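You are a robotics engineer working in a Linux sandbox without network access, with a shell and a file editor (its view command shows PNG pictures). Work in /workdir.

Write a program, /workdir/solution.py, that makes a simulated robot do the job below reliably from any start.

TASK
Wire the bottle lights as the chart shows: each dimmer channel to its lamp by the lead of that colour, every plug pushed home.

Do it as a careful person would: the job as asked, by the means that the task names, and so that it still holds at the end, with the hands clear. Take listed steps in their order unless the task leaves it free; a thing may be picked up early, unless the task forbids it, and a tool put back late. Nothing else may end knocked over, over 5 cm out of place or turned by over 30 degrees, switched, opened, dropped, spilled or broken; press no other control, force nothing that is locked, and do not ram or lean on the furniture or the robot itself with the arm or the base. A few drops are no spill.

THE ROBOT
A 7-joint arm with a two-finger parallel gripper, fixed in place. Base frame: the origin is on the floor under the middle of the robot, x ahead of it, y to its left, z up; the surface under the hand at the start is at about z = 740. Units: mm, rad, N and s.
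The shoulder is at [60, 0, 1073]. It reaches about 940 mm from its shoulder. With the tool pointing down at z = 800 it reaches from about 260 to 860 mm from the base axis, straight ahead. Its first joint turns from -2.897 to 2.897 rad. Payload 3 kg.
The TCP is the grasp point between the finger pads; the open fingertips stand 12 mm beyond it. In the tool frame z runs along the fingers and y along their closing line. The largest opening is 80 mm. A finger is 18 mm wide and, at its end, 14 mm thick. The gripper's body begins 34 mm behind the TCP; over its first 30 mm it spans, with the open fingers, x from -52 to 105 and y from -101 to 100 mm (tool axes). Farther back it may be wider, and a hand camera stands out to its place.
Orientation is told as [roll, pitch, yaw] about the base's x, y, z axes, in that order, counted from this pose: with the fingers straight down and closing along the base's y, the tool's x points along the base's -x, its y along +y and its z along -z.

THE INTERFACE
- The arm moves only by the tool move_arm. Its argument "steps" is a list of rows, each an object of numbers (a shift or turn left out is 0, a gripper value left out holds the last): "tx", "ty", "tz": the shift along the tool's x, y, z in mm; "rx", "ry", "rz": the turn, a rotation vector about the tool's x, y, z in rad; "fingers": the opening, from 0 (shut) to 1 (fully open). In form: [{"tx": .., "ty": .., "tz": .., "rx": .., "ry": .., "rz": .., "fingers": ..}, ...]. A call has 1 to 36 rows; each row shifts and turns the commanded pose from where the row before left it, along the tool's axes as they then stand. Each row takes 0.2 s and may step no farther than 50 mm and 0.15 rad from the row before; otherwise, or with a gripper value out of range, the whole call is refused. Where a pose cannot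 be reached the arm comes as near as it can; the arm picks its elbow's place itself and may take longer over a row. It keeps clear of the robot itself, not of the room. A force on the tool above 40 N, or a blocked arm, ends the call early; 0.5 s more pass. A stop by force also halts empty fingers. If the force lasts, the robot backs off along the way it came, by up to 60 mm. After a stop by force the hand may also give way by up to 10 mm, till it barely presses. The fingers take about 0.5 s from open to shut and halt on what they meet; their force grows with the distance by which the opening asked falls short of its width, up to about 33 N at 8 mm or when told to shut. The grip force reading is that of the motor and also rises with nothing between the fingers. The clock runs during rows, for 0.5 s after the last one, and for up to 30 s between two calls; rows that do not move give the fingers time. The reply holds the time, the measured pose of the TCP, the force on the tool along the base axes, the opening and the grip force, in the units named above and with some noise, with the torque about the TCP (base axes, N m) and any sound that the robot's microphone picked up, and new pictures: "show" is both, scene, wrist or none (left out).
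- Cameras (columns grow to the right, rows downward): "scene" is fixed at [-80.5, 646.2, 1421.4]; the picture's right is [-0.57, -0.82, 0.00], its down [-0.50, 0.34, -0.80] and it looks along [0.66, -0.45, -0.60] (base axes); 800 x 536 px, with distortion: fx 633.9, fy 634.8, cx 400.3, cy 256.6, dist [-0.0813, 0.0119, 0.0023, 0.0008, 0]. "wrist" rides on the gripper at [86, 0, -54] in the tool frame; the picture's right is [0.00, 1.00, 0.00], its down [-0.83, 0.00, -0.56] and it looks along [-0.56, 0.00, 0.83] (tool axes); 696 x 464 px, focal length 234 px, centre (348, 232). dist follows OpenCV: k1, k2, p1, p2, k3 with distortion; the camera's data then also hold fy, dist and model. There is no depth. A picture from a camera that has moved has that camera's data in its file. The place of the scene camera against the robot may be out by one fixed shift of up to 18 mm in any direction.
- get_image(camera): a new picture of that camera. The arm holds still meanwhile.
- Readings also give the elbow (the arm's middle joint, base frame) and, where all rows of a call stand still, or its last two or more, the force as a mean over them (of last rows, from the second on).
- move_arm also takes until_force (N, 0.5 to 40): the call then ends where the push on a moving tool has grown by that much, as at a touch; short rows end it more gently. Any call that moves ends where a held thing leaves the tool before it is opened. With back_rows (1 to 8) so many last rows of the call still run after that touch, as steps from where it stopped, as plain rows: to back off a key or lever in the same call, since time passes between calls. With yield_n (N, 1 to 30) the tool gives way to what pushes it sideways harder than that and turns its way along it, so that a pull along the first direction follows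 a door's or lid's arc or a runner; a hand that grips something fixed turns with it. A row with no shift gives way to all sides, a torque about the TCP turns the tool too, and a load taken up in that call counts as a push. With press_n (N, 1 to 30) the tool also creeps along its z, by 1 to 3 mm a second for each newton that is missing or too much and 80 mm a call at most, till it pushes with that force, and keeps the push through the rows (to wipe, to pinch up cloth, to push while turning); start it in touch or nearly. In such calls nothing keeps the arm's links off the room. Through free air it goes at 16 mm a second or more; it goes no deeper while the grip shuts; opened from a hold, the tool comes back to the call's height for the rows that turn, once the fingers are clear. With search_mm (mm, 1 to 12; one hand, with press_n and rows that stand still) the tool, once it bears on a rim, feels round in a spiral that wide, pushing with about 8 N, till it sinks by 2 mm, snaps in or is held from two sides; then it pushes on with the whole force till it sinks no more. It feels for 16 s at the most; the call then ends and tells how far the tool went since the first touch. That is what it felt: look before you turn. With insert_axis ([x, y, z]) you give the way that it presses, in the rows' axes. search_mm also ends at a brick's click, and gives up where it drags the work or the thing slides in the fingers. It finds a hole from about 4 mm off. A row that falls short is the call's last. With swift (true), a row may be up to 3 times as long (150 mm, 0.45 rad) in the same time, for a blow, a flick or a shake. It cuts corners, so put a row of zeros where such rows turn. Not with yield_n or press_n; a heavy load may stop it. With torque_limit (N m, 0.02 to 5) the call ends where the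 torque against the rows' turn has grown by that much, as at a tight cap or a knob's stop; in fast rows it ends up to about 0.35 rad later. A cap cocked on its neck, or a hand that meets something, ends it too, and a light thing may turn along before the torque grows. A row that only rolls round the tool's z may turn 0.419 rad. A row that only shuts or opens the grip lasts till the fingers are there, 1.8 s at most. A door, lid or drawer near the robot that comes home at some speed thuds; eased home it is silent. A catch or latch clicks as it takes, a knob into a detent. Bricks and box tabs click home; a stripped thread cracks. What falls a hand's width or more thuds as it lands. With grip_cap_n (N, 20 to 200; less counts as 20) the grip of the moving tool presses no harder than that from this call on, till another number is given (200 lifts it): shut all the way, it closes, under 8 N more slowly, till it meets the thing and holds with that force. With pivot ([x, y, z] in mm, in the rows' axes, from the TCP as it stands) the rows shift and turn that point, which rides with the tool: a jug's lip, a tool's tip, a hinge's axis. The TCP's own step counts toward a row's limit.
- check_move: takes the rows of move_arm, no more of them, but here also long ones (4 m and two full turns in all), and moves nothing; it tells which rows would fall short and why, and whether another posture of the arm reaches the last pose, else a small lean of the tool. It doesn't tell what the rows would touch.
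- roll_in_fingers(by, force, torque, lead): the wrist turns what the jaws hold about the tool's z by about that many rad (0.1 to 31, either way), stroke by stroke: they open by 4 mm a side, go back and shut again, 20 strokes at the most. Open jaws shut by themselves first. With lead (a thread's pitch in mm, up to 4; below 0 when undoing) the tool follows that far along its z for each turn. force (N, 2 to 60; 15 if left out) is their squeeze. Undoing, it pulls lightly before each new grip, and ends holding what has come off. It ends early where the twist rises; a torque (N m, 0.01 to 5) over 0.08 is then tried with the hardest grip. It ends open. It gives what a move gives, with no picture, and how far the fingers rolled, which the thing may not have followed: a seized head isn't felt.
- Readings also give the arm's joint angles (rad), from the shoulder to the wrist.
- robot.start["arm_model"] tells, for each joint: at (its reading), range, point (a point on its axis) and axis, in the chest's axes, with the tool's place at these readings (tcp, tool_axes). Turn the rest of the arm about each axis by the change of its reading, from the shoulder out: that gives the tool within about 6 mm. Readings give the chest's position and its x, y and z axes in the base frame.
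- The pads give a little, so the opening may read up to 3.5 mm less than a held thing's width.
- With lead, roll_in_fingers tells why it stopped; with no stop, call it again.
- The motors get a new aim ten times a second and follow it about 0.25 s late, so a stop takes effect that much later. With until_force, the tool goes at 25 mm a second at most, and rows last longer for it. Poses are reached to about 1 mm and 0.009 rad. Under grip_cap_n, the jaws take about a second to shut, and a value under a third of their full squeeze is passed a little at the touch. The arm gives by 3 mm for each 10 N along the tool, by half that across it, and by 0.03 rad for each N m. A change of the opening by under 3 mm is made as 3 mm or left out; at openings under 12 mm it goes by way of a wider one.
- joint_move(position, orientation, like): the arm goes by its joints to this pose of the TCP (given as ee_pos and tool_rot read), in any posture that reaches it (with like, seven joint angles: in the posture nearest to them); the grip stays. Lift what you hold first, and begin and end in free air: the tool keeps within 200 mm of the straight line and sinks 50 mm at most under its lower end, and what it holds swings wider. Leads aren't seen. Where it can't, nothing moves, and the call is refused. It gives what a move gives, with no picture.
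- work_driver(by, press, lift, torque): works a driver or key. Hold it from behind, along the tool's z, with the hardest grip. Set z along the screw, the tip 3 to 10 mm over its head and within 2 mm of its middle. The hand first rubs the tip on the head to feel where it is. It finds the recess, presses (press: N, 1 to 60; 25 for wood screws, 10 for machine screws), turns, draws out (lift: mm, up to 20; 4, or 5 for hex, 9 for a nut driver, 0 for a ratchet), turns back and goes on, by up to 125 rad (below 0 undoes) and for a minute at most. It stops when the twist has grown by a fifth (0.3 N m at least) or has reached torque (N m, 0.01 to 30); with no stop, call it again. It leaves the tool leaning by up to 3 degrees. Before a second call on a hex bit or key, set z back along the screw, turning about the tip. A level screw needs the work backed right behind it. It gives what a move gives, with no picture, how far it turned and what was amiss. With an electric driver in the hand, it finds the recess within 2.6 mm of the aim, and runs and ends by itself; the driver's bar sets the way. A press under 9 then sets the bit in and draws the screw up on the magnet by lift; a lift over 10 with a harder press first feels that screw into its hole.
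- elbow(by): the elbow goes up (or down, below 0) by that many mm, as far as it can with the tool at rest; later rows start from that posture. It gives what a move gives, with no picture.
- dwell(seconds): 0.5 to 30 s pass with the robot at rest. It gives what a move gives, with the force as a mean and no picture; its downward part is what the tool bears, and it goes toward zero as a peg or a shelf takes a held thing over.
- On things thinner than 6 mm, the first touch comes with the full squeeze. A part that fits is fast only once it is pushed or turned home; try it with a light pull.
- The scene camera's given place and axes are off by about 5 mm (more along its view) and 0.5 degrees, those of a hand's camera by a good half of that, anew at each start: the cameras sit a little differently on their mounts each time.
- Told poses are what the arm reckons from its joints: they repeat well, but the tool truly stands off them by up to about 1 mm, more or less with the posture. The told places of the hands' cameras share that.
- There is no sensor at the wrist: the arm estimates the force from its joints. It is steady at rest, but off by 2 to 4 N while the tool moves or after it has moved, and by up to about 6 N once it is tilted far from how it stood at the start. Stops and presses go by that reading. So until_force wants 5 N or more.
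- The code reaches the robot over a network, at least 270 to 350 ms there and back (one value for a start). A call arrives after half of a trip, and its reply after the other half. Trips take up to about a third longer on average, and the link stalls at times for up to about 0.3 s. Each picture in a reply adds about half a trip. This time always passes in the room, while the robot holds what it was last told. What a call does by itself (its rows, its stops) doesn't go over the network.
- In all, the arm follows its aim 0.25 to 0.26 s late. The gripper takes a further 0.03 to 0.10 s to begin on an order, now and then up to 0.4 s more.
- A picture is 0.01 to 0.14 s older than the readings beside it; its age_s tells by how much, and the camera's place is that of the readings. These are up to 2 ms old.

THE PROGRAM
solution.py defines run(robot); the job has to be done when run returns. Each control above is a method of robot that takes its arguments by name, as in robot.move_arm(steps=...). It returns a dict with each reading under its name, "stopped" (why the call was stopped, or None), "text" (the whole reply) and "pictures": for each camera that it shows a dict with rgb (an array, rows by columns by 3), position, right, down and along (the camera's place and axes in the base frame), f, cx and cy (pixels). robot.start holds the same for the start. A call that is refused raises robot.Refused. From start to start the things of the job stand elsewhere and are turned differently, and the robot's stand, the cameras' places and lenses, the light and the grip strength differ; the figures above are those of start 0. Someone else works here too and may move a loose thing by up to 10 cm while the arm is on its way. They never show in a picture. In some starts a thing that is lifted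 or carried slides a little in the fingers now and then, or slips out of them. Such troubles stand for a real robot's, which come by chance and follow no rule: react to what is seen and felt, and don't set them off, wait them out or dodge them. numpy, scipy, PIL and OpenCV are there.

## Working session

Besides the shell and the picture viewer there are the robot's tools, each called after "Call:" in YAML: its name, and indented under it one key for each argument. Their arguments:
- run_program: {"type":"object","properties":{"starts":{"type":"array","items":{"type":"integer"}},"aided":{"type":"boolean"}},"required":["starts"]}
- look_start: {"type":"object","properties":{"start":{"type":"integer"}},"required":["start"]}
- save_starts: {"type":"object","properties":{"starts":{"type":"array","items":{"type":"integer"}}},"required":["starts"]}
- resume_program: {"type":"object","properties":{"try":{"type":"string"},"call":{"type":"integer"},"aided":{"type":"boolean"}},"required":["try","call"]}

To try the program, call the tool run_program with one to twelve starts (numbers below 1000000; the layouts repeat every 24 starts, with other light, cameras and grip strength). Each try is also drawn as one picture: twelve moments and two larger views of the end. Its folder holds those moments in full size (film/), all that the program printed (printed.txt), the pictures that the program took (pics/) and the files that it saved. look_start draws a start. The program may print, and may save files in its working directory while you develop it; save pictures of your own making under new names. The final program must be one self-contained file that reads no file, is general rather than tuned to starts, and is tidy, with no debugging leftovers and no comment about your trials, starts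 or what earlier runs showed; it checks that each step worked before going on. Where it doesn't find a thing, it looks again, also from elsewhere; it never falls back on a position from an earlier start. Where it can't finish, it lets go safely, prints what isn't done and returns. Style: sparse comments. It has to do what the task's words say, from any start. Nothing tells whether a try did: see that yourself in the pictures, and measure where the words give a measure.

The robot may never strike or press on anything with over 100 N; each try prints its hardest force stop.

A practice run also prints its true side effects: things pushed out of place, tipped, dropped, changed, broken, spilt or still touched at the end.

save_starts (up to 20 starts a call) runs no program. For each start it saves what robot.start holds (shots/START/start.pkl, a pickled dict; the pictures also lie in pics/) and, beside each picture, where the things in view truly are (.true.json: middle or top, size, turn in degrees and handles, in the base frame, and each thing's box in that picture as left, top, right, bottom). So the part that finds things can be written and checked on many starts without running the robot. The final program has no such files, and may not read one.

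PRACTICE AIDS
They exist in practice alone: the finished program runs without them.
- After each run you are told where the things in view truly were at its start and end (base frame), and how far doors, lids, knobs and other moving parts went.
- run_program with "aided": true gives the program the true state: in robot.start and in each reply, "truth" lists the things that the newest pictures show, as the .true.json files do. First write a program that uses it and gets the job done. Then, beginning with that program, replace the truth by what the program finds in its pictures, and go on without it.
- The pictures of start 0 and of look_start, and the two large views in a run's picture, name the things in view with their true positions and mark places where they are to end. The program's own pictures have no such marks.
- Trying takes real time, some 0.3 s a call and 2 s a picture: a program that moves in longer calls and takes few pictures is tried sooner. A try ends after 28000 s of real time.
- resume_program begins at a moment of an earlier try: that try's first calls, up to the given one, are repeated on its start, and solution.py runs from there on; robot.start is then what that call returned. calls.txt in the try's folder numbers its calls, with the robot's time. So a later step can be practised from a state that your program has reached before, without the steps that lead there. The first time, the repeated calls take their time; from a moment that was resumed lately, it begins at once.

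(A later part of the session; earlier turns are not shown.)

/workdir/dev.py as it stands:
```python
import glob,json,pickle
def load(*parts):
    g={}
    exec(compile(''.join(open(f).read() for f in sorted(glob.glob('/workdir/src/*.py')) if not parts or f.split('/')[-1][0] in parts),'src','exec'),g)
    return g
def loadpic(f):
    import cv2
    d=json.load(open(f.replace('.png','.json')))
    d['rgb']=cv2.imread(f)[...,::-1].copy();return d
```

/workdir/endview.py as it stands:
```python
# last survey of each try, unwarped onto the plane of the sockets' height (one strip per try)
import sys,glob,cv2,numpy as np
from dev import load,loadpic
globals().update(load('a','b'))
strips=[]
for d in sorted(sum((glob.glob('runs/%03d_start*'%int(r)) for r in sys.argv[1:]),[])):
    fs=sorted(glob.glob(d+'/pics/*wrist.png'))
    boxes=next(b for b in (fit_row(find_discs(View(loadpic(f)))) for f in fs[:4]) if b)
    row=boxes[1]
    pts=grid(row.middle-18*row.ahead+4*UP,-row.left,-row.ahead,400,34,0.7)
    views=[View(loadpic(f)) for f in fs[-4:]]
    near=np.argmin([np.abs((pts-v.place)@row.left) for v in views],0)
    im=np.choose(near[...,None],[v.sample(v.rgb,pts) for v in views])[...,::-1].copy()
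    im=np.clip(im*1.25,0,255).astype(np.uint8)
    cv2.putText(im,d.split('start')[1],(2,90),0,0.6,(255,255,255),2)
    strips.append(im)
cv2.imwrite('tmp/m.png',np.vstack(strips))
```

Call:
run_program:
  starts: [1221,2400,3602,4804,6005,7206,8408,9610,10813,12014,13216,14420]

```text
start 1221: the program ran to its end; ended at 953 s after 450 calls; force stops 0; side effects: none; picture: runs/025_start1221/film.png
truly, at the start (base frame, mm): red lead middle [530.0, 338.0, 745.0]; red plug middle [465.0, 423.0, 747.0], turned 19.0 degrees; red plug middle [522.0, 452.0, 747.0], turned 16.0 degrees; yellow lead middle [105.0, 417.0, 745.0]; yellow plug middle [83.0, 512.0, 748.0], turned -153.0 degrees; yellow plug middle [135.0, 518.0, 747.0], turned 153.0 degrees; blue lead middle [255.0, 461.0, 743.0]; blue plug middle [235.0, 571.0, 747.0], turned -5.0 degrees; blue plug middle [299.0, 562.0, 747.0], turned -8.0 degrees; white lead middle [547.0, 301.0, 745.0]; white plug middle [578.0, 408.0, 748.0], turned -31.0 degrees; white plug middle [630.0, 375.0, 747.0], turned -36.0 degrees; green lead middle [22.0, 475.0, 743.0]; green plug middle [4.0, 585.0, 747.0], turned -8.0 degrees; green plug middle [70.0, 576.0, 747.0], turned -8.0 degrees; orange lead middle [394.0, 393.0, 743.0]
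truly, at the end (base frame, mm): red lead middle [156.0, 538.0, 761.0]; red plug middle [262.0, 611.0, 776.0], turned 165.0 degrees; red plug middle [98.0, 655.0, 776.0], turned 165.0 degrees; yellow lead middle [146.0, 574.0, 764.0]; yellow plug middle [27.0, 674.0, 776.0], turned 165.0 degrees; yellow plug middle [296.0, 601.0, 776.0], turned 163.0 degrees; blue lead middle [412.0, 474.0, 756.0]; blue plug middle [332.0, 592.0, 775.0], turned -13.0 degrees; blue plug middle [528.0, 539.0, 776.0], turned -16.0 degrees; white lead middle [244.0, 519.0, 757.0]; white plug middle [170.0, 635.0, 776.0], turned -14.0 degrees; white plug middle [366.0, 583.0, 776.0], turned -16.0 degrees; green lead middle [517.0, 473.0, 771.0]; green plug middle [671.0, 501.0, 776.0], turned -16.0 degrees; green plug middle [402.0, 573.0, 776.0], turned 168.0 degrees; orange lead middle [476.0, 466.0, 766.0]
All twelve plugs are home.

start 2400: the program ran to its end; ended at 957 s after 459 calls; force stops 0; side effects: none; picture: runs/025_start2400/film.png
truly, at the start (base frame, mm): red lead middle [541.0, 2.0, 743.0]; red plug middle [618.0, 83.0, 747.0], turned -61.0 degrees; red plug middle [650.0, 26.0, 747.0], turned -61.0 degrees; yellow lead middle [366.0, 392.0, 744.0]; yellow plug middle [469.0, 434.0, 748.0], turned -85.0 degrees; yellow plug middle [475.0, 368.0, 747.0], turned -85.0 degrees; blue lead middle [480.0, 287.0, 743.0]; blue plug middle [560.0, 365.0, 747.0], turned -64.0 degrees; blue plug middle [590.0, 305.0, 747.0], turned -64.0 degrees; white lead middle [701.0, -84.0, 743.0]; white plug middle [746.0, 17.0, 747.0], turned -41.0 degrees; white plug middle [796.0, -27.0, 747.0], turned -41.0 degrees; green lead middle [381.0, 457.0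, 744.0]; green plug middle [451.0, 544.0, 747.0], turned -55.0 degrees; green plug middle [488.0, 490.0, 747.0], turned -56.0 degrees; orange lead middle [533.0, 94.0, 743.0]
truly, at the end (base frame, mm): red lead middle [490.0, 370.0, 758.0]; red plug middle [532.0, 494.0, 776.0], turned -61.0 degrees; red plug middle [617.0, 347.0, 776.0], turned -60.0 degrees; yellow lead middle [501.0, 400.0, 762.0]; yellow plug middle [495.0, 557.0, 776.0], turned -58.0 degrees; yellow plug middle [635.0, 316.0, 776.0], turned -61.0 degrees; blue lead middle [623.0, 152.0, 756.0]; blue plug middle [653.0, 284.0, 775.0], turned -59.0 degrees; blue plug middle [755.0, 108.0, 776.0], turned -61.0 degrees; white lead middle [540.0, 294.0, 756.0]; white plug middle [569.0, 430.0, 776.0], turned -59.0 degrees; white plug middle [671.0, 253.0, 776.0], turned -61.0 degrees; green lead middle [700.0, 69.0, 768.0]; green plug middle [829.0, -20.0, 776.0], turned -61.0 degrees; green plug middle [689.0, 222.0, 776.0], turned 120.0 degrees; orange lead middle [664.0, 69.0, 757.0]
All twelve plugs are home.

start 3602: the program ran to its end; ended at 960 s after 445 calls; force stops 0; side effects: none; picture: runs/025_start3602/film.png
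truly, at the start (base frame, mm): red lead middle [615.0, -2.0, 743.0]; red plug middle [682.0, 87.0, 747.0], turned -54.0 degrees; red plug middle [720.0, 34.0, 747.0], turned -54.0 degrees; yellow lead middle [446.0, 358.0, 743.0]; yellow plug middle [550.0, 398.0, 747.0], turned -86.0 degrees; yellow plug middle [555.0, 332.0, 747.0], turned -86.0 degrees; blue lead middle [553.0, 256.0, 743.0]; blue plug middle [629.0, 338.0, 747.0], turned -60.0 degrees; blue plug middle [662.0, 281.0, 747.0], turned -60.0 degrees; white lead middle [747.0, -96.0, 743.0]; white plug middle [800.0, 2.0, 747.0], turned -46.0 degrees; white plug middle [846.0, -46.0, 747.0], turned -46.0 degrees; green lead middle [336.0, 460.0, 743.0]; green plug middle [444.0, 489.0, 747.0], turned -92.0 degrees; green plug middle [441.0, 423.0, 747.0], turned -92.0 degrees; orange lead middle [636.0, 108.0, 743.0]
truly, at the end (base frame, mm): red lead middle [540.0, 370.0, 758.0]; red plug middle [582.0, 494.0, 776.0], turned -60.0 degrees; red plug middle [667.0, 347.0, 776.0], turned -61.0 degrees; yellow lead middle [553.0, 401.0, 757.0]; yellow plug middle [545.0, 558.0, 776.0], turned -59.0 degrees; yellow plug middle [685.0, 316.0, 776.0], turned -62.0 degrees; blue lead middle [674.0, 149.0, 757.0]; blue plug middle [703.0, 284.0, 776.0], turned -59.0 degrees; blue plug middle [805.0, 108.0, 776.0], turned -61.0 degrees; white lead middle [592.0, 304.0, 767.0]; white plug middle [721.0, 253.0, 776.0], turned -60.0 degrees; white plug middle [619.0, 429.0, 776.0], turned 120.0 degrees; green lead middle [744.0, 65.0, 772.0]; green plug middle [739.0, 222.0, 776.0], turned -60.0 degrees; green plug middle [879.0, -20.0, 776.0], turned -61.0 degrees; orange lead middle [719.0, 81.0, 768.0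]
All twelve plugs are home.

start 4804: the program ran to its end; ended at 962 s after 455 calls; force stops 0; side effects: none; picture: runs/025_start4804/film.png
truly, at the start (base frame, mm): red lead middle [514.0, -126.0, 743.0]; red plug middle [560.0, -25.0, 747.0], turned -42.0 degrees; red plug middle [609.0, -68.0, 747.0], turned -42.0 degrees; yellow lead middle [344.0, 257.0, 743.0]; yellow plug middle [427.0, 332.0, 747.0], turned -65.0 degrees; yellow plug middle [455.0, 272.0, 747.0], turned -65.0 degrees; blue lead middle [409.0, 118.0, 743.0]; blue plug middle [480.0, 204.0, 747.0], turned -57.0 degrees; blue plug middle [516.0, 148.0, 747.0], turned -57.0 degrees; white lead middle [636.0, -229.0, 743.0]; white plug middle [690.0, -132.0, 747.0], turned -46.0 degrees; white plug middle [735.0, -179.0, 747.0], turned -46.0 degrees; green lead middle [307.0, 384.0, 743.0]; green plug middle [371.0, 476.0, 747.0], turned -52.0 degrees; green plug middle [412.0, 423.0, 747.0], turned -52.0 degrees; orange lead middle [483.0, 80.0, 743.0]
truly, at the end (base frame, mm): red lead middle [448.0, 277.0, 771.0]; red plug middle [566.0, 247.0, 776.0], turned -62.0 degrees; red plug middle [482.0, 393.0, 776.0], turned 121.0 degrees; yellow lead middle [453.0, 301.0, 758.0]; yellow plug middle [445.0, 457.0, 776.0], turned -58.0 degrees; yellow plug middle [585.0, 216.0, 776.0], turned -61.0 degrees; blue lead middle [575.0, 62.0, 765.0]; blue plug middle [705.0, 8.0, 776.0], turned -60.0 degrees; blue plug middle [603.0, 184.0, 776.0], turned 120.0 degrees; white lead middle [493.0, 203.0, 768.0]; white plug middle [621.0, 153.0, 776.0], turned -60.0 degrees; white plug middle [519.0, 329.0, 776.0], turned 120.0 degrees; green lead middle [652.0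, -29.0, 765.0]; green plug middle [779.0, -120.0, 776.0], turned -61.0 degrees; green plug middle [639.0, 122.0, 776.0], turned 121.0 degrees; orange lead middle [622.0, -40.0, 755.0]
All twelve plugs are home.

start 6005: the program ran to its end; ended at 1195 s after 544 calls; force stops 0; side effects: none; picture: runs/025_start6005/film.png
truly, at the start (base frame, mm): red lead middle [575.0, 65.0, 743.0]; red plug middle [668.0, 127.0, 747.0], turned -74.0 degrees; red plug middle [686.0, 63.0, 747.0], turned -74.0 degrees; yellow lead middle [405.0, 378.0, 743.0]; yellow plug middle [460.0, 475.0, 747.0], turned -47.0 degrees; yellow plug middle [505.0, 426.0, 747.0], turned -47.0 degrees; blue lead middle [499.0, 296.0, 743.0]; blue plug middle [575.0, 378.0, 747.0], turned -60.0 degrees; blue plug middle [608.0, 321.0, 747.0], turned -60.0 degrees; white lead middle [687.0, -71.0, 743.0]; white plug middle [761.0, 13.0, 747.0], turned -59.0 degrees; white plug middle [796.0, -44.0, 747.0], turned -59.0 degrees; green lead middle [404.0, 479.0, 743.0]; green plug middle [447.0, 579.0, 747.0], turned -37.0 degrees; green plug middle [500.0, 539.0, 747.0], turned -37.0 degrees; orange lead middle [541.0, 154.0, 743.0]
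truly, at the end (base frame, mm): red lead middle [497.0, 434.0, 774.0]; red plug middle [617.0, 396.0, 777.0], turned -60.0 degrees; red plug middle [532.0, 544.0, 776.0], turned 120.0 degrees; yellow lead middle [507.0, 452.0, 771.0]; yellow plug middle [635.0, 365.0, 776.0], turned -61.0 degrees; blue lead middle [623.0, 200.0, 756.0]; blue plug middle [653.0, 333.0, 775.0], turned -58.0 degrees; blue plug middle [755.0, 158.0, 776.0], turned -61.0 degrees; white lead middle [552.0, 366.0, 758.0]; white plug middle [671.0, 303.0, 776.0], turned -60.0 degrees; white plug middle [569.0, 480.0, 776.0], turned -60.0 degrees; green lead middle [701.0, 119.0, 767.0]; green plug middle [828.0, 29.0, 776.0], turned -61.0 degrees; green plug middle [689.0, 271.0, 776.0], turned 121.0 degrees; orange lead middle [664.0, 119.0, 756.0]; orange plug middle [707.0, 240.0, 776.0], turned -59.0 degrees
All twelve plugs are home.

start 7206: the program ran to its end; ended at 906 s after 440 calls; force stops 0; side effects: none; picture: runs/025_start7206/film.png
truly, at the start (base frame, mm): red lead middle [624.0, 80.0, 743.0]; red plug middle [700.0, 162.0, 747.0], turned -60.0 degrees; red plug middle [733.0, 105.0, 747.0], turned -60.0 degrees; yellow lead middle [382.0, 347.0, 743.0]; yellow plug middle [439.0, 443.0, 747.0], turned -48.0 degrees; yellow plug middle [483.0, 394.0, 747.0], turned -48.0 degrees; blue lead middle [488.0, 301.0, 743.0]; blue plug middle [567.0, 380.0, 747.0], turned -62.0 degrees; blue plug middle [597.0, 321.0, 747.0], turned -62.0 degrees; white lead middle [646.0, -25.0, 743.0]; white plug middle [745.0, 25.0, 747.0], turned -80.0 degrees; white plug middle [756.0, -40.0, 747.0], turned -80.0 degrees; green lead middle [346.0,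 593.0, 743.0]; green plug middle [442.0, 649.0, 747.0], turned -77.0 degrees; green plug middle [457.0, 585.0, 747.0], turned -77.0 degrees; orange lead middle [525.0, 164.0, 743.0]
truly, at the end (base frame, mm): red lead middle [492.0, 419.0, 756.0]; red plug middle [532.0, 544.0, 776.0], turned -60.0 degrees; red plug middle [617.0, 397.0, 776.0], turned -60.0 degrees; yellow lead middle [504.0, 453.0, 756.0]; yellow plug middle [495.0, 608.0, 776.0], turned -59.0 degrees; yellow plug middle [635.0, 366.0, 776.0], turned -61.0 degrees; blue lead middle [623.0, 200.0, 756.0]; blue plug middle [653.0, 334.0, 776.0], turned -59.0 degrees; blue plug middle [755.0, 158.0, 776.0], turned -62.0 degrees; white lead middle [540.0, 344.0, 757.0]; white plug middle [569.0, 480.0, 776.0], turned -61.0 degrees; white plug middle [671.0, 303.0, 776.0], turned -60.0 degrees; green lead middle [694.0, 112.0, 765.0]; green plug middle [689.0, 271.0, 776.0], turned -57.0 degrees; green plug middle [829.0, 30.0, 776.0], turned -62.0 degrees; orange lead middle [665.0, 117.0, 756.0]
All twelve plugs are home.

start 8408: the program ran to its end; ended at 955 s after 455 calls; force stops 0; side effects: none; picture: runs/025_start8408/film.png
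truly, at the start (base frame, mm): red lead middle [567.0, 83.0, 743.0]; red plug middle [655.0, 150.0, 747.0], turned -70.0 degrees; red plug middle [678.0, 88.0, 747.0], turned -70.0 degrees; yellow lead middle [390.0, 373.0, 743.0]; yellow plug middle [447.0, 469.0, 747.0], turned -48.0 degrees; yellow plug middle [491.0, 420.0, 747.0], turned -48.0 degrees; blue lead middle [458.0, 297.0, 743.0]; blue plug middle [557.0, 348.0, 747.0], turned -80.0 degrees; blue plug middle [568.0, 283.0, 747.0], turned -80.0 degrees; white lead middle [600.0, -16.0, 743.0]; white plug middle [700.0, 33.0, 747.0], turned -81.0 degrees; white plug middle [710.0, -32.0, 747.0], turned -81.0 degrees; green lead middle [363.0, 503.0, 743.0]; green plug middle [438.0, 585.0, 747.0], turned -60.0 degrees; green plug middle [471.0, 528.0, 747.0], turned -60.0 degrees; orange lead middle [561.0, 188.0, 743.0]
truly, at the end (base frame, mm): red lead middle [490.0, 438.0, 765.0]; red plug middle [617.0, 397.0, 776.0], turned -61.0 degrees; red plug middle [531.0, 548.0, 776.0], turned 119.0 degrees; yellow lead middle [503.0, 453.0, 768.0]; yellow plug middle [495.0, 612.0, 776.0], turned -60.0 degrees; yellow plug middle [635.0, 366.0, 776.0], turned -61.0 degrees; blue lead middle [628.0, 194.0, 756.0]; blue plug middle [653.0, 334.0, 776.0], turned -59.0 degrees; blue plug middle [755.0, 157.0, 776.0], turned -61.0 degrees; white lead middle [539.0, 347.0, 760.0]; white plug middle [568.0, 483.0, 776.0], turned -60.0 degrees; white plug middle [671.0, 303.0, 776.0], turned -60.0 degrees; green lead middle [700.0, 118.0, 773.0]; green plug middle [829.0, 29.0, 776.0], turned -61.0 degrees; green plug middle [689.0, 271.0, 776.0], turned 122.0 degrees; orange lead middle [664.0, 144.0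, 767.0]
All twelve plugs are home.

start 9610: the program ran to its end; ended at 973 s after 453 calls; force stops 0; side effects: none; picture: runs/025_start9610/film.png
truly, at the start (base frame, mm): red lead middle [492.0, 14.0, 743.0]; red plug middle [584.0, 77.0, 747.0], turned -73.0 degrees; red plug middle [604.0, 14.0, 747.0], turned -73.0 degrees; yellow lead middle [352.0, 345.0, 743.0]; yellow plug middle [429.0, 425.0, 747.0], turned -61.0 degrees; yellow plug middle [461.0, 367.0, 747.0], turned -61.0 degrees; blue lead middle [461.0, 238.0, 743.0]; blue plug middle [527.0, 328.0, 747.0], turned -54.0 degrees; blue plug middle [566.0, 275.0, 747.0], turned -54.0 degrees; white lead middle [527.0, -113.0, 741.0]; white plug middle [613.0, -42.0, 747.0], turned -67.0 degrees; white plug middle [638.0, -103.0, 747.0], turned -67.0 degrees; green lead middle [253.0, 489.0, 743.0]; green plug middle [347.0, 548.0, 747.0], turned -76.0 degrees; green plug middle [364.0, 484.0, 747.0], turned -76.0 degrees; orange lead middle [477.0, 134.0, 743.0]
truly, at the end (base frame, mm): red lead middle [440.0, 371.0, 758.0]; red plug middle [482.0, 494.0, 776.0], turned -60.0 degrees; red plug middle [567.0, 347.0, 776.0], turned -61.0 degrees; yellow lead middle [452.0, 400.0, 757.0]; yellow plug middle [445.0, 557.0, 776.0], turned -57.0 degrees; yellow plug middle [585.0, 316.0, 776.0], turned -62.0 degrees; blue lead middle [573.0, 150.0, 757.0]; blue plug middle [603.0, 284.0, 776.0], turned -58.0 degrees; blue plug middle [705.0, 108.0, 776.0], turned -62.0 degrees; white lead middle [491.0, 304.0, 768.0]; white plug middle [621.0, 253.0, 776.0], turned -61.0 degrees; white plug middle [518.0, 429.0, 776.0], turned 120.0 degrees; green lead middle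 [646.0, 65.0, 763.0]; green plug middle [639.0, 222.0, 777.0], turned -60.0 degrees; green plug middle [779.0, -20.0, 776.0], turned -61.0 degrees; orange lead middle [617.0, 68.0, 755.0]
All twelve plugs are home.

start 10813: the program ran to its end; ended at 936 s after 452 calls; force stops 0; side effects: none; picture: runs/025_start10813/film.png
truly, at the start (base frame, mm): red lead middle [581.0, -11.0, 743.0]; red plug middle [629.0, 90.0, 747.0], turned -43.0 degrees; red plug middle [677.0, 45.0, 747.0], turned -43.0 degrees; yellow lead middle [365.0, 349.0, 743.0]; yellow plug middle [460.0, 406.0, 747.0], turned -77.0 degrees; yellow plug middle [477.0, 345.0, 747.0], turned -75.0 degrees; blue lead middle [464.0, 262.0, 743.0]; blue plug middle [551.0, 331.0, 747.0], turned -69.0 degrees; blue plug middle [575.0, 270.0, 747.0], turned -69.0 degrees; white lead middle [694.0, -109.0, 743.0]; white plug middle [751.0, -13.0, 747.0], turned -48.0 degrees; white plug middle [795.0, -62.0, 747.0], turned -48.0 degrees; green lead middle [332.0, 436.0, 743.0]; green plug middle [390.0, 537.0, 747.0], turned -44.0 degrees; green plug middle [430.0, 481.0, 747.0], turned -45.0 degrees; orange lead middle [537.0, 115.0, 743.0]
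truly, at the end (base frame, mm): red lead middle [490.0, 383.0, 770.0]; red plug middle [617.0, 347.0, 776.0], turned -61.0 degrees; red plug middle [532.0, 494.0, 776.0], turned 121.0 degrees; yellow lead middle [502.0, 401.0, 758.0]; yellow plug middle [495.0, 558.0, 776.0], turned -59.0 degrees; yellow plug middle [635.0, 316.0, 776.0], turned -62.0 degrees; blue lead middle [628.0, 143.0, 757.0]; blue plug middle [653.0, 284.0, 776.0], turned -58.0 degrees; blue plug middle [755.0, 108.0, 776.0], turned -60.0 degrees; white lead middle [542.0, 302.0, 767.0]; white plug middle [671.0, 253.0, 776.0], turned -61.0 degrees; white plug middle [569.0, 430.0, 776.0], turned 120.0 degrees; green lead middle [700.0, 70.0, 770.0]; green plug middle [829.0, -20.0, 776.0], turned -61.0 degrees; green plug middle [689.0, 222.0, 776.0], turned 122.0 degrees; orange lead middle [665.0, 92.0, 767.0]
All twelve plugs are home.

start 12014: the program ran to its end; ended at 989 s after 481 calls; force stops 0; side effects: none; picture: runs/025_start12014/film.png
truly, at the start (base frame, mm): red lead middle [565.0, -84.0, 743.0]; red plug middle [603.0, 20.0, 748.0], turned -37.0 degrees; red plug middle [658.0, -19.0, 747.0], turned -38.0 degrees; yellow lead middle [386.0, 289.0, 743.0]; yellow plug middle [461.0, 371.0, 747.0], turned -59.0 degrees; yellow plug middle [495.0, 314.0, 747.0], turned -59.0 degrees; blue lead middle [457.0, 172.0, 743.0]; blue plug middle [551.0, 232.0, 747.0], turned -75.0 degrees; blue plug middle [568.0, 168.0, 747.0], turned -75.0 degrees; white lead middle [682.0, -217.0, 743.0]; white plug middle [708.0, -108.0, 747.0], turned -30.0 degrees; white plug middle [765.0, -141.0, 747.0], turned -30.0 degrees; green lead middle [360.0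, 425.0, 743.0]; green plug middle [423.0, 517.0, 747.0], turned -51.0 degrees; green plug middle [464.0, 466.0, 747.0], turned -51.0 degrees; orange lead middle [617.0, 0.0, 743.0]
truly, at the end (base frame, mm): red lead middle [492.0, 335.0, 770.0]; red plug middle [617.0, 297.0, 776.0], turned -61.0 degrees; red plug middle [532.0, 443.0, 776.0], turned 120.0 degrees; yellow lead middle [503.0, 350.0, 758.0]; yellow plug middle [495.0, 507.0, 776.0], turned -59.0 degrees; yellow plug middle [635.0, 266.0, 776.0], turned -62.0 degrees; blue lead middle [628.0, 95.0, 756.0]; blue plug middle [653.0, 234.0, 776.0], turned -59.0 degrees; blue plug middle [755.0, 58.0, 776.0], turned -60.0 degrees; white lead middle [540.0, 253.0, 768.0]; white plug middle [671.0, 203.0, 776.0], turned -61.0 degrees; white plug middle [569.0, 379.0, 777.0], turned 121.0 degrees; green lead middle [701.0, 19.0, 767.0]; green plug middle [829.0, -71.0, 776.0], turned -60.0 degrees; green plug middle [689.0, 172.0, 777.0], turned 122.0 degrees; orange lead middle [674.0, 34.0, 766.0]
All twelve plugs are home.

start 13216: the program ran to its end; ended at 958 s after 441 calls; force stops 0; side effects: none; picture: runs/025_start13216/film.png
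truly, at the start (base frame, mm): red lead middle [645.0, 32.0, 743.0]; red plug middle [710.0, 123.0, 747.0], turned -53.0 degrees; red plug middle [750.0, 71.0, 747.0], turned -53.0 degrees; yellow lead middle [490.0, 349.0, 743.0]; yellow plug middle [500.0, 460.0, 747.0], turned -22.0 degrees; yellow plug middle [561.0, 435.0, 747.0], turned -22.0 degrees; blue lead middle [528.0, 265.0, 743.0]; blue plug middle [576.0, 366.0, 747.0], turned -43.0 degrees; blue plug middle [624.0, 321.0, 747.0], turned -43.0 degrees; white lead middle [736.0, -69.0, 743.0]; white plug middle [819.0, 6.0, 747.0], turned -65.0 degrees; white plug middle [846.0, -54.0, 747.0], turned -65.0 degrees; green lead middle [327.0, 457.0, 741.0]; green plug middle [419.0, 520.0, 747.0], turned -73.0 degrees; green plug middle [438.0, 457.0, 747.0], turned -73.0 degrees; orange lead middle [596.0, 160.0, 743.0]
truly, at the end (base frame, mm): red lead middle [540.0, 431.0, 766.0]; red plug middle [667.0, 397.0, 776.0], turned -61.0 degrees; red plug middle [582.0, 543.0, 776.0], turned 121.0 degrees; yellow lead middle [551.0, 448.0, 770.0]; yellow plug middle [545.0, 607.0, 776.0], turned -58.0 degrees; yellow plug middle [685.0, 366.0, 776.0], turned -62.0 degrees; blue lead middle [679.0, 193.0, 756.0]; blue plug middle [703.0, 334.0, 776.0], turned -59.0 degrees; blue plug middle [805.0, 158.0, 776.0], turned -61.0 degrees; white lead middle [589.0, 343.0, 761.0]; white plug middle [619.0, 479.0, 776.0], turned -60.0 degrees; white plug middle [721.0, 303.0, 776.0], turned -60.0 degrees; green lead middle [745.0, 113.0, 769.0]; green plug middle [739.0, 271.0, 777.0], turned -58.0 degrees; green plug middle [879.0, 30.0, 776.0], turned -62.0 degrees; orange lead middle [715.0, 142.0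, 766.0]
All twelve plugs are home.

start 14420: the program ran to its end; ended at 960 s after 449 calls; force stops 0; side effects: none; picture: runs/025_start14420/film.png
truly, at the start (base frame, mm): red lead middle [411.0, 333.0, 743.0]; red plug middle [447.0, 438.0, 747.0], turned -36.0 degrees; red plug middle [500.0, 399.0, 747.0], turned -36.0 degrees; yellow lead middle [118.0, 414.0, 743.0]; yellow plug middle [119.0, 526.0, 747.0], turned -18.0 degrees; yellow plug middle [182.0, 506.0, 747.0], turned -18.0 degrees; blue lead middle [213.0, 456.0, 743.0]; blue plug middle [218.0, 569.0, 747.0], turned -24.0 degrees; blue plug middle [279.0, 542.0, 747.0], turned -24.0 degrees; white lead middle [559.0, 326.0, 743.0]; white plug middle [607.0, 427.0, 747.0], turned -43.0 degrees; white plug middle [655.0, 382.0, 747.0], turned -43.0 degrees; green lead middle [44.0, 486.0, 743.0]; green plug middle [18.0, 595.0, 747.0], turned -4.0 degrees; green plug middle [84.0, 590.0, 747.0], turned -4.0 degrees; orange lead middle [316.0, 414.0, 743.0]
truly, at the end (base frame, mm): red lead middle [158.0, 537.0, 756.0]; red plug middle [98.0, 654.0, 776.0], turned -15.0 degrees; red plug middle [262.0, 611.0, 776.0], turned -15.0 degrees; yellow lead middle [142.0, 568.0, 757.0]; yellow plug middle [27.0, 674.0, 776.0], turned -14.0 degrees; yellow plug middle [296.0, 601.0, 775.0], turned -18.0 degrees; blue lead middle [407.0, 475.0, 762.0]; blue plug middle [332.0, 592.0, 776.0], turned -14.0 degrees; blue plug middle [528.0, 539.0, 776.0], turned -16.0 degrees; white lead middle [246.0, 518.0, 759.0]; white plug middle [170.0, 636.0, 776.0], turned -15.0 degrees; white plug middle [366.0, 583.0, 776.0], turned -15.0 degrees; green lead middle [518.0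, 474.0, 770.0]; green plug middle [671.0, 501.0, 776.0], turned -16.0 degrees; green plug middle [402.0, 573.0, 776.0], turned 167.0 degrees; orange lead middle [476.0, 463.0, 765.0]
All twelve plugs are home.
```

```bash
cd /workdir && python endview.py 25 && cmp solution.py runs/025_start6005/solution.py && echo same; grep -c -E 'dbg|log\(|pickle|open\(|truth' solution.py; grep -n '^import\|^from' solution.py; for d in runs/025_*; do echo -n "${d##*start}:$(ls $d/pics | grep -c wrist.png) "; done
```

```text
same
0
2:import contextlib
3:import itertools
5:import cv2
6:import numpy as np
7:from scipy import ndimage
8:from scipy.optimize import least_squares
9:from scipy.spatial.transform import Rotation
10813:132 12014:147 1221:132 13216:132 14420:132 2400:137 3602:132 4804:132 6005:161 7206:132 8408:132 9610:132 
```

View /workdir/tmp/m.png

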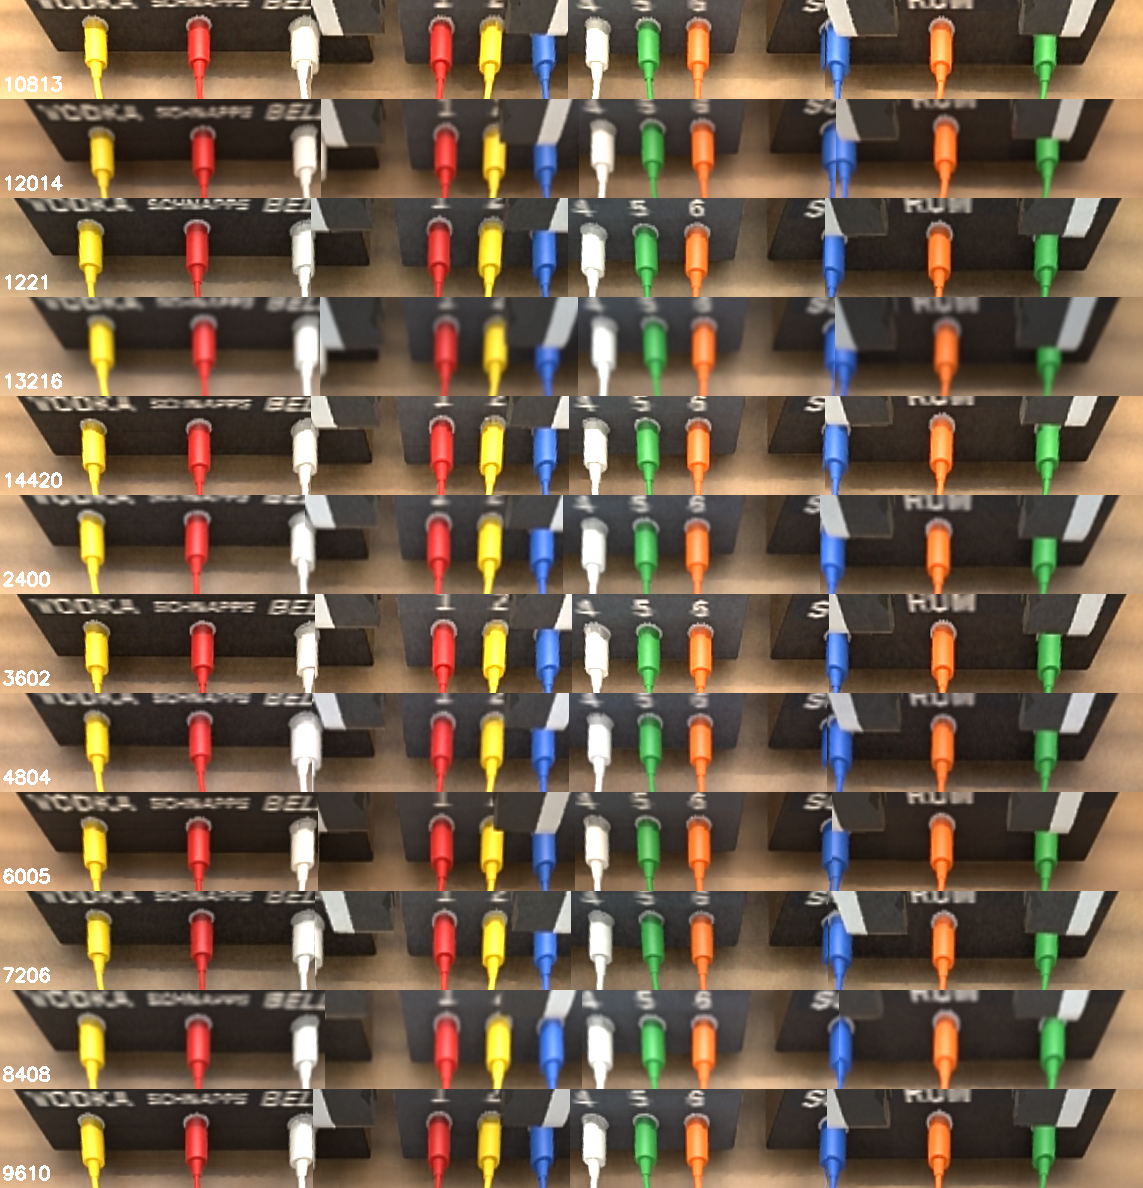

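View /workdir/runs/025_start6005/film.png

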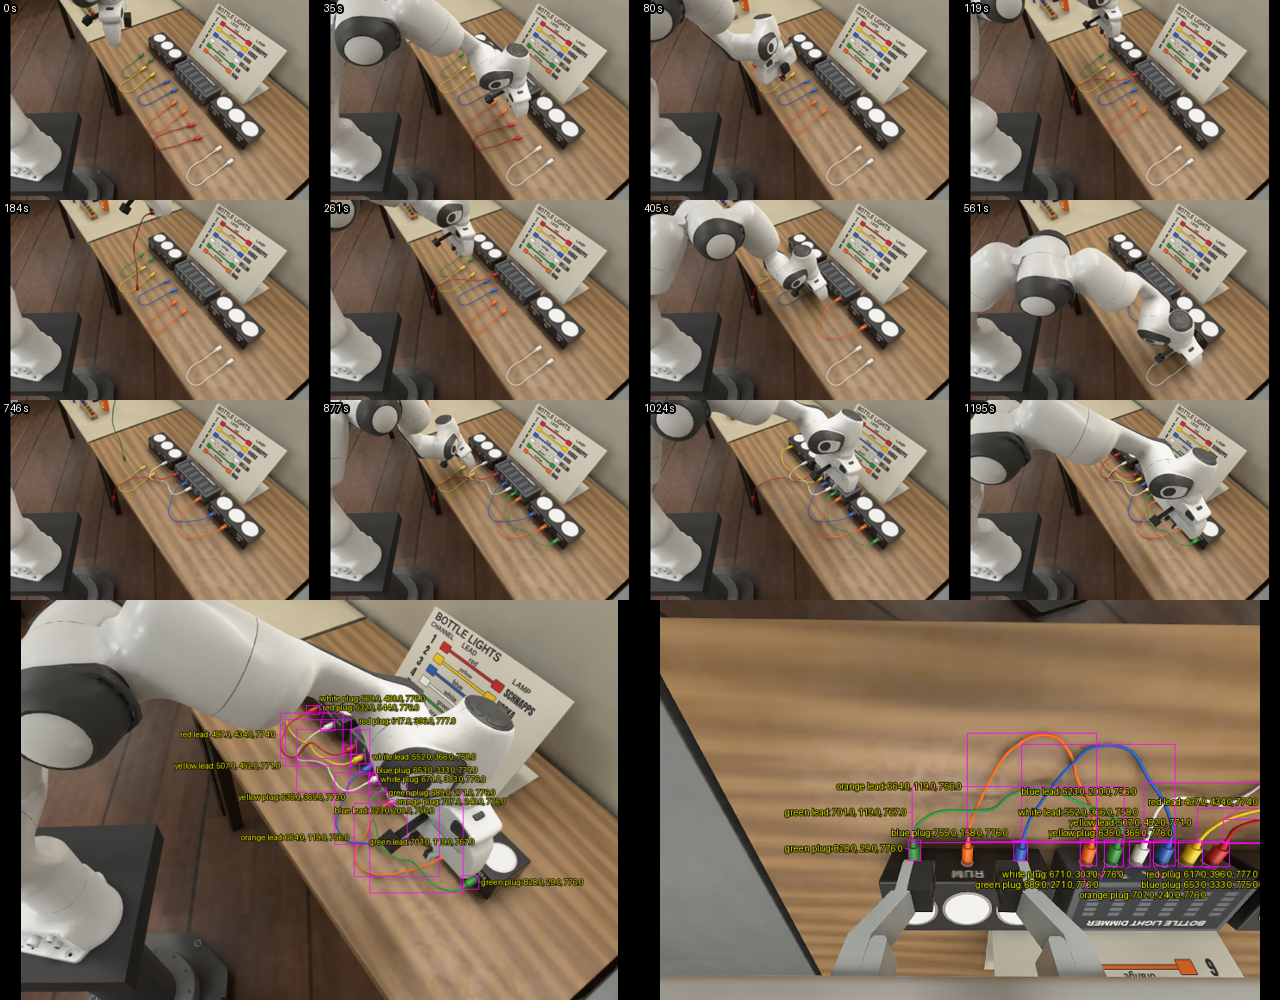

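```bash
cd /workdir && cmp solution.py tmp/solution_v7_final.py && echo "same as tested" && python3 -m py_compile solution.py && wc -l solution.py && grep -nE "open\(|pickle|truth|imwrite|np\.load|np\.save" solution.py; sed -n 1,45p solution.py
```

```text
same as tested
1222 solution.py
"""Wires the bottle lights: each dimmer channel to its lamp by the lead that the chart names."""
import contextlib
import itertools

import cv2
import numpy as np
from scipy import ndimage
from scipy.optimize import least_squares
from scipy.spatial.transform import Rotation

# The chart (lead: channel, lamp) and the labels on the boxes, from left to right.
CHART = {'red': ('1', 'SCHNAPPS'), 'yellow': ('2', 'VODKA'), 'blue': ('3', 'SODA'),
         'white': ('4', 'BELLINI'), 'green': ('5', 'GIN'), 'orange': ('6', 'RUM')}
LABELS = (('VODKA', 'SCHNAPPS', 'BELLINI'), ('1', '2', '3', '4', '5', '6'), ('SODA', 'RUM', 'GIN'))
COLOURS = tuple(CHART)

# Sizes in mm. A plug's place is the middle of its barrel.
TABLE = 740.0
SOCKET_Z = TABLE + 36.0
BOX_TOP = TABLE + 72.0
BOX_DEPTH = 96.0
BOX_WIDTHS = (230.0, 240.0, 230.0)
BOX_PITCHES = (74.0, 36.0, 74.0)
BOX_SPACING = 260.0
STRIP_DEPTH, STRIP_HALF = 290.0, 590.0
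DISC_R = 32.0
BARREL_R, BARREL_HALF = 7.5, 13.5
SLEEVE, PIN = 12.0, 9.0
CORD_R, CORD_LENGTH = 2.25, 360.0

UP = np.array([0.0, 0.0, 1.0])
TOOL_DOWN = np.diag([-1.0, 1.0, -1.0])


def unit(v):
    return v / np.linalg.norm(v, axis=-1, keepdims=True)


def heading(yaw):
    return np.array([np.cos(yaw), np.sin(yaw), 0.0])


def yaw_of(v):
    return float(np.arctan2(v[1], v[0]))
```

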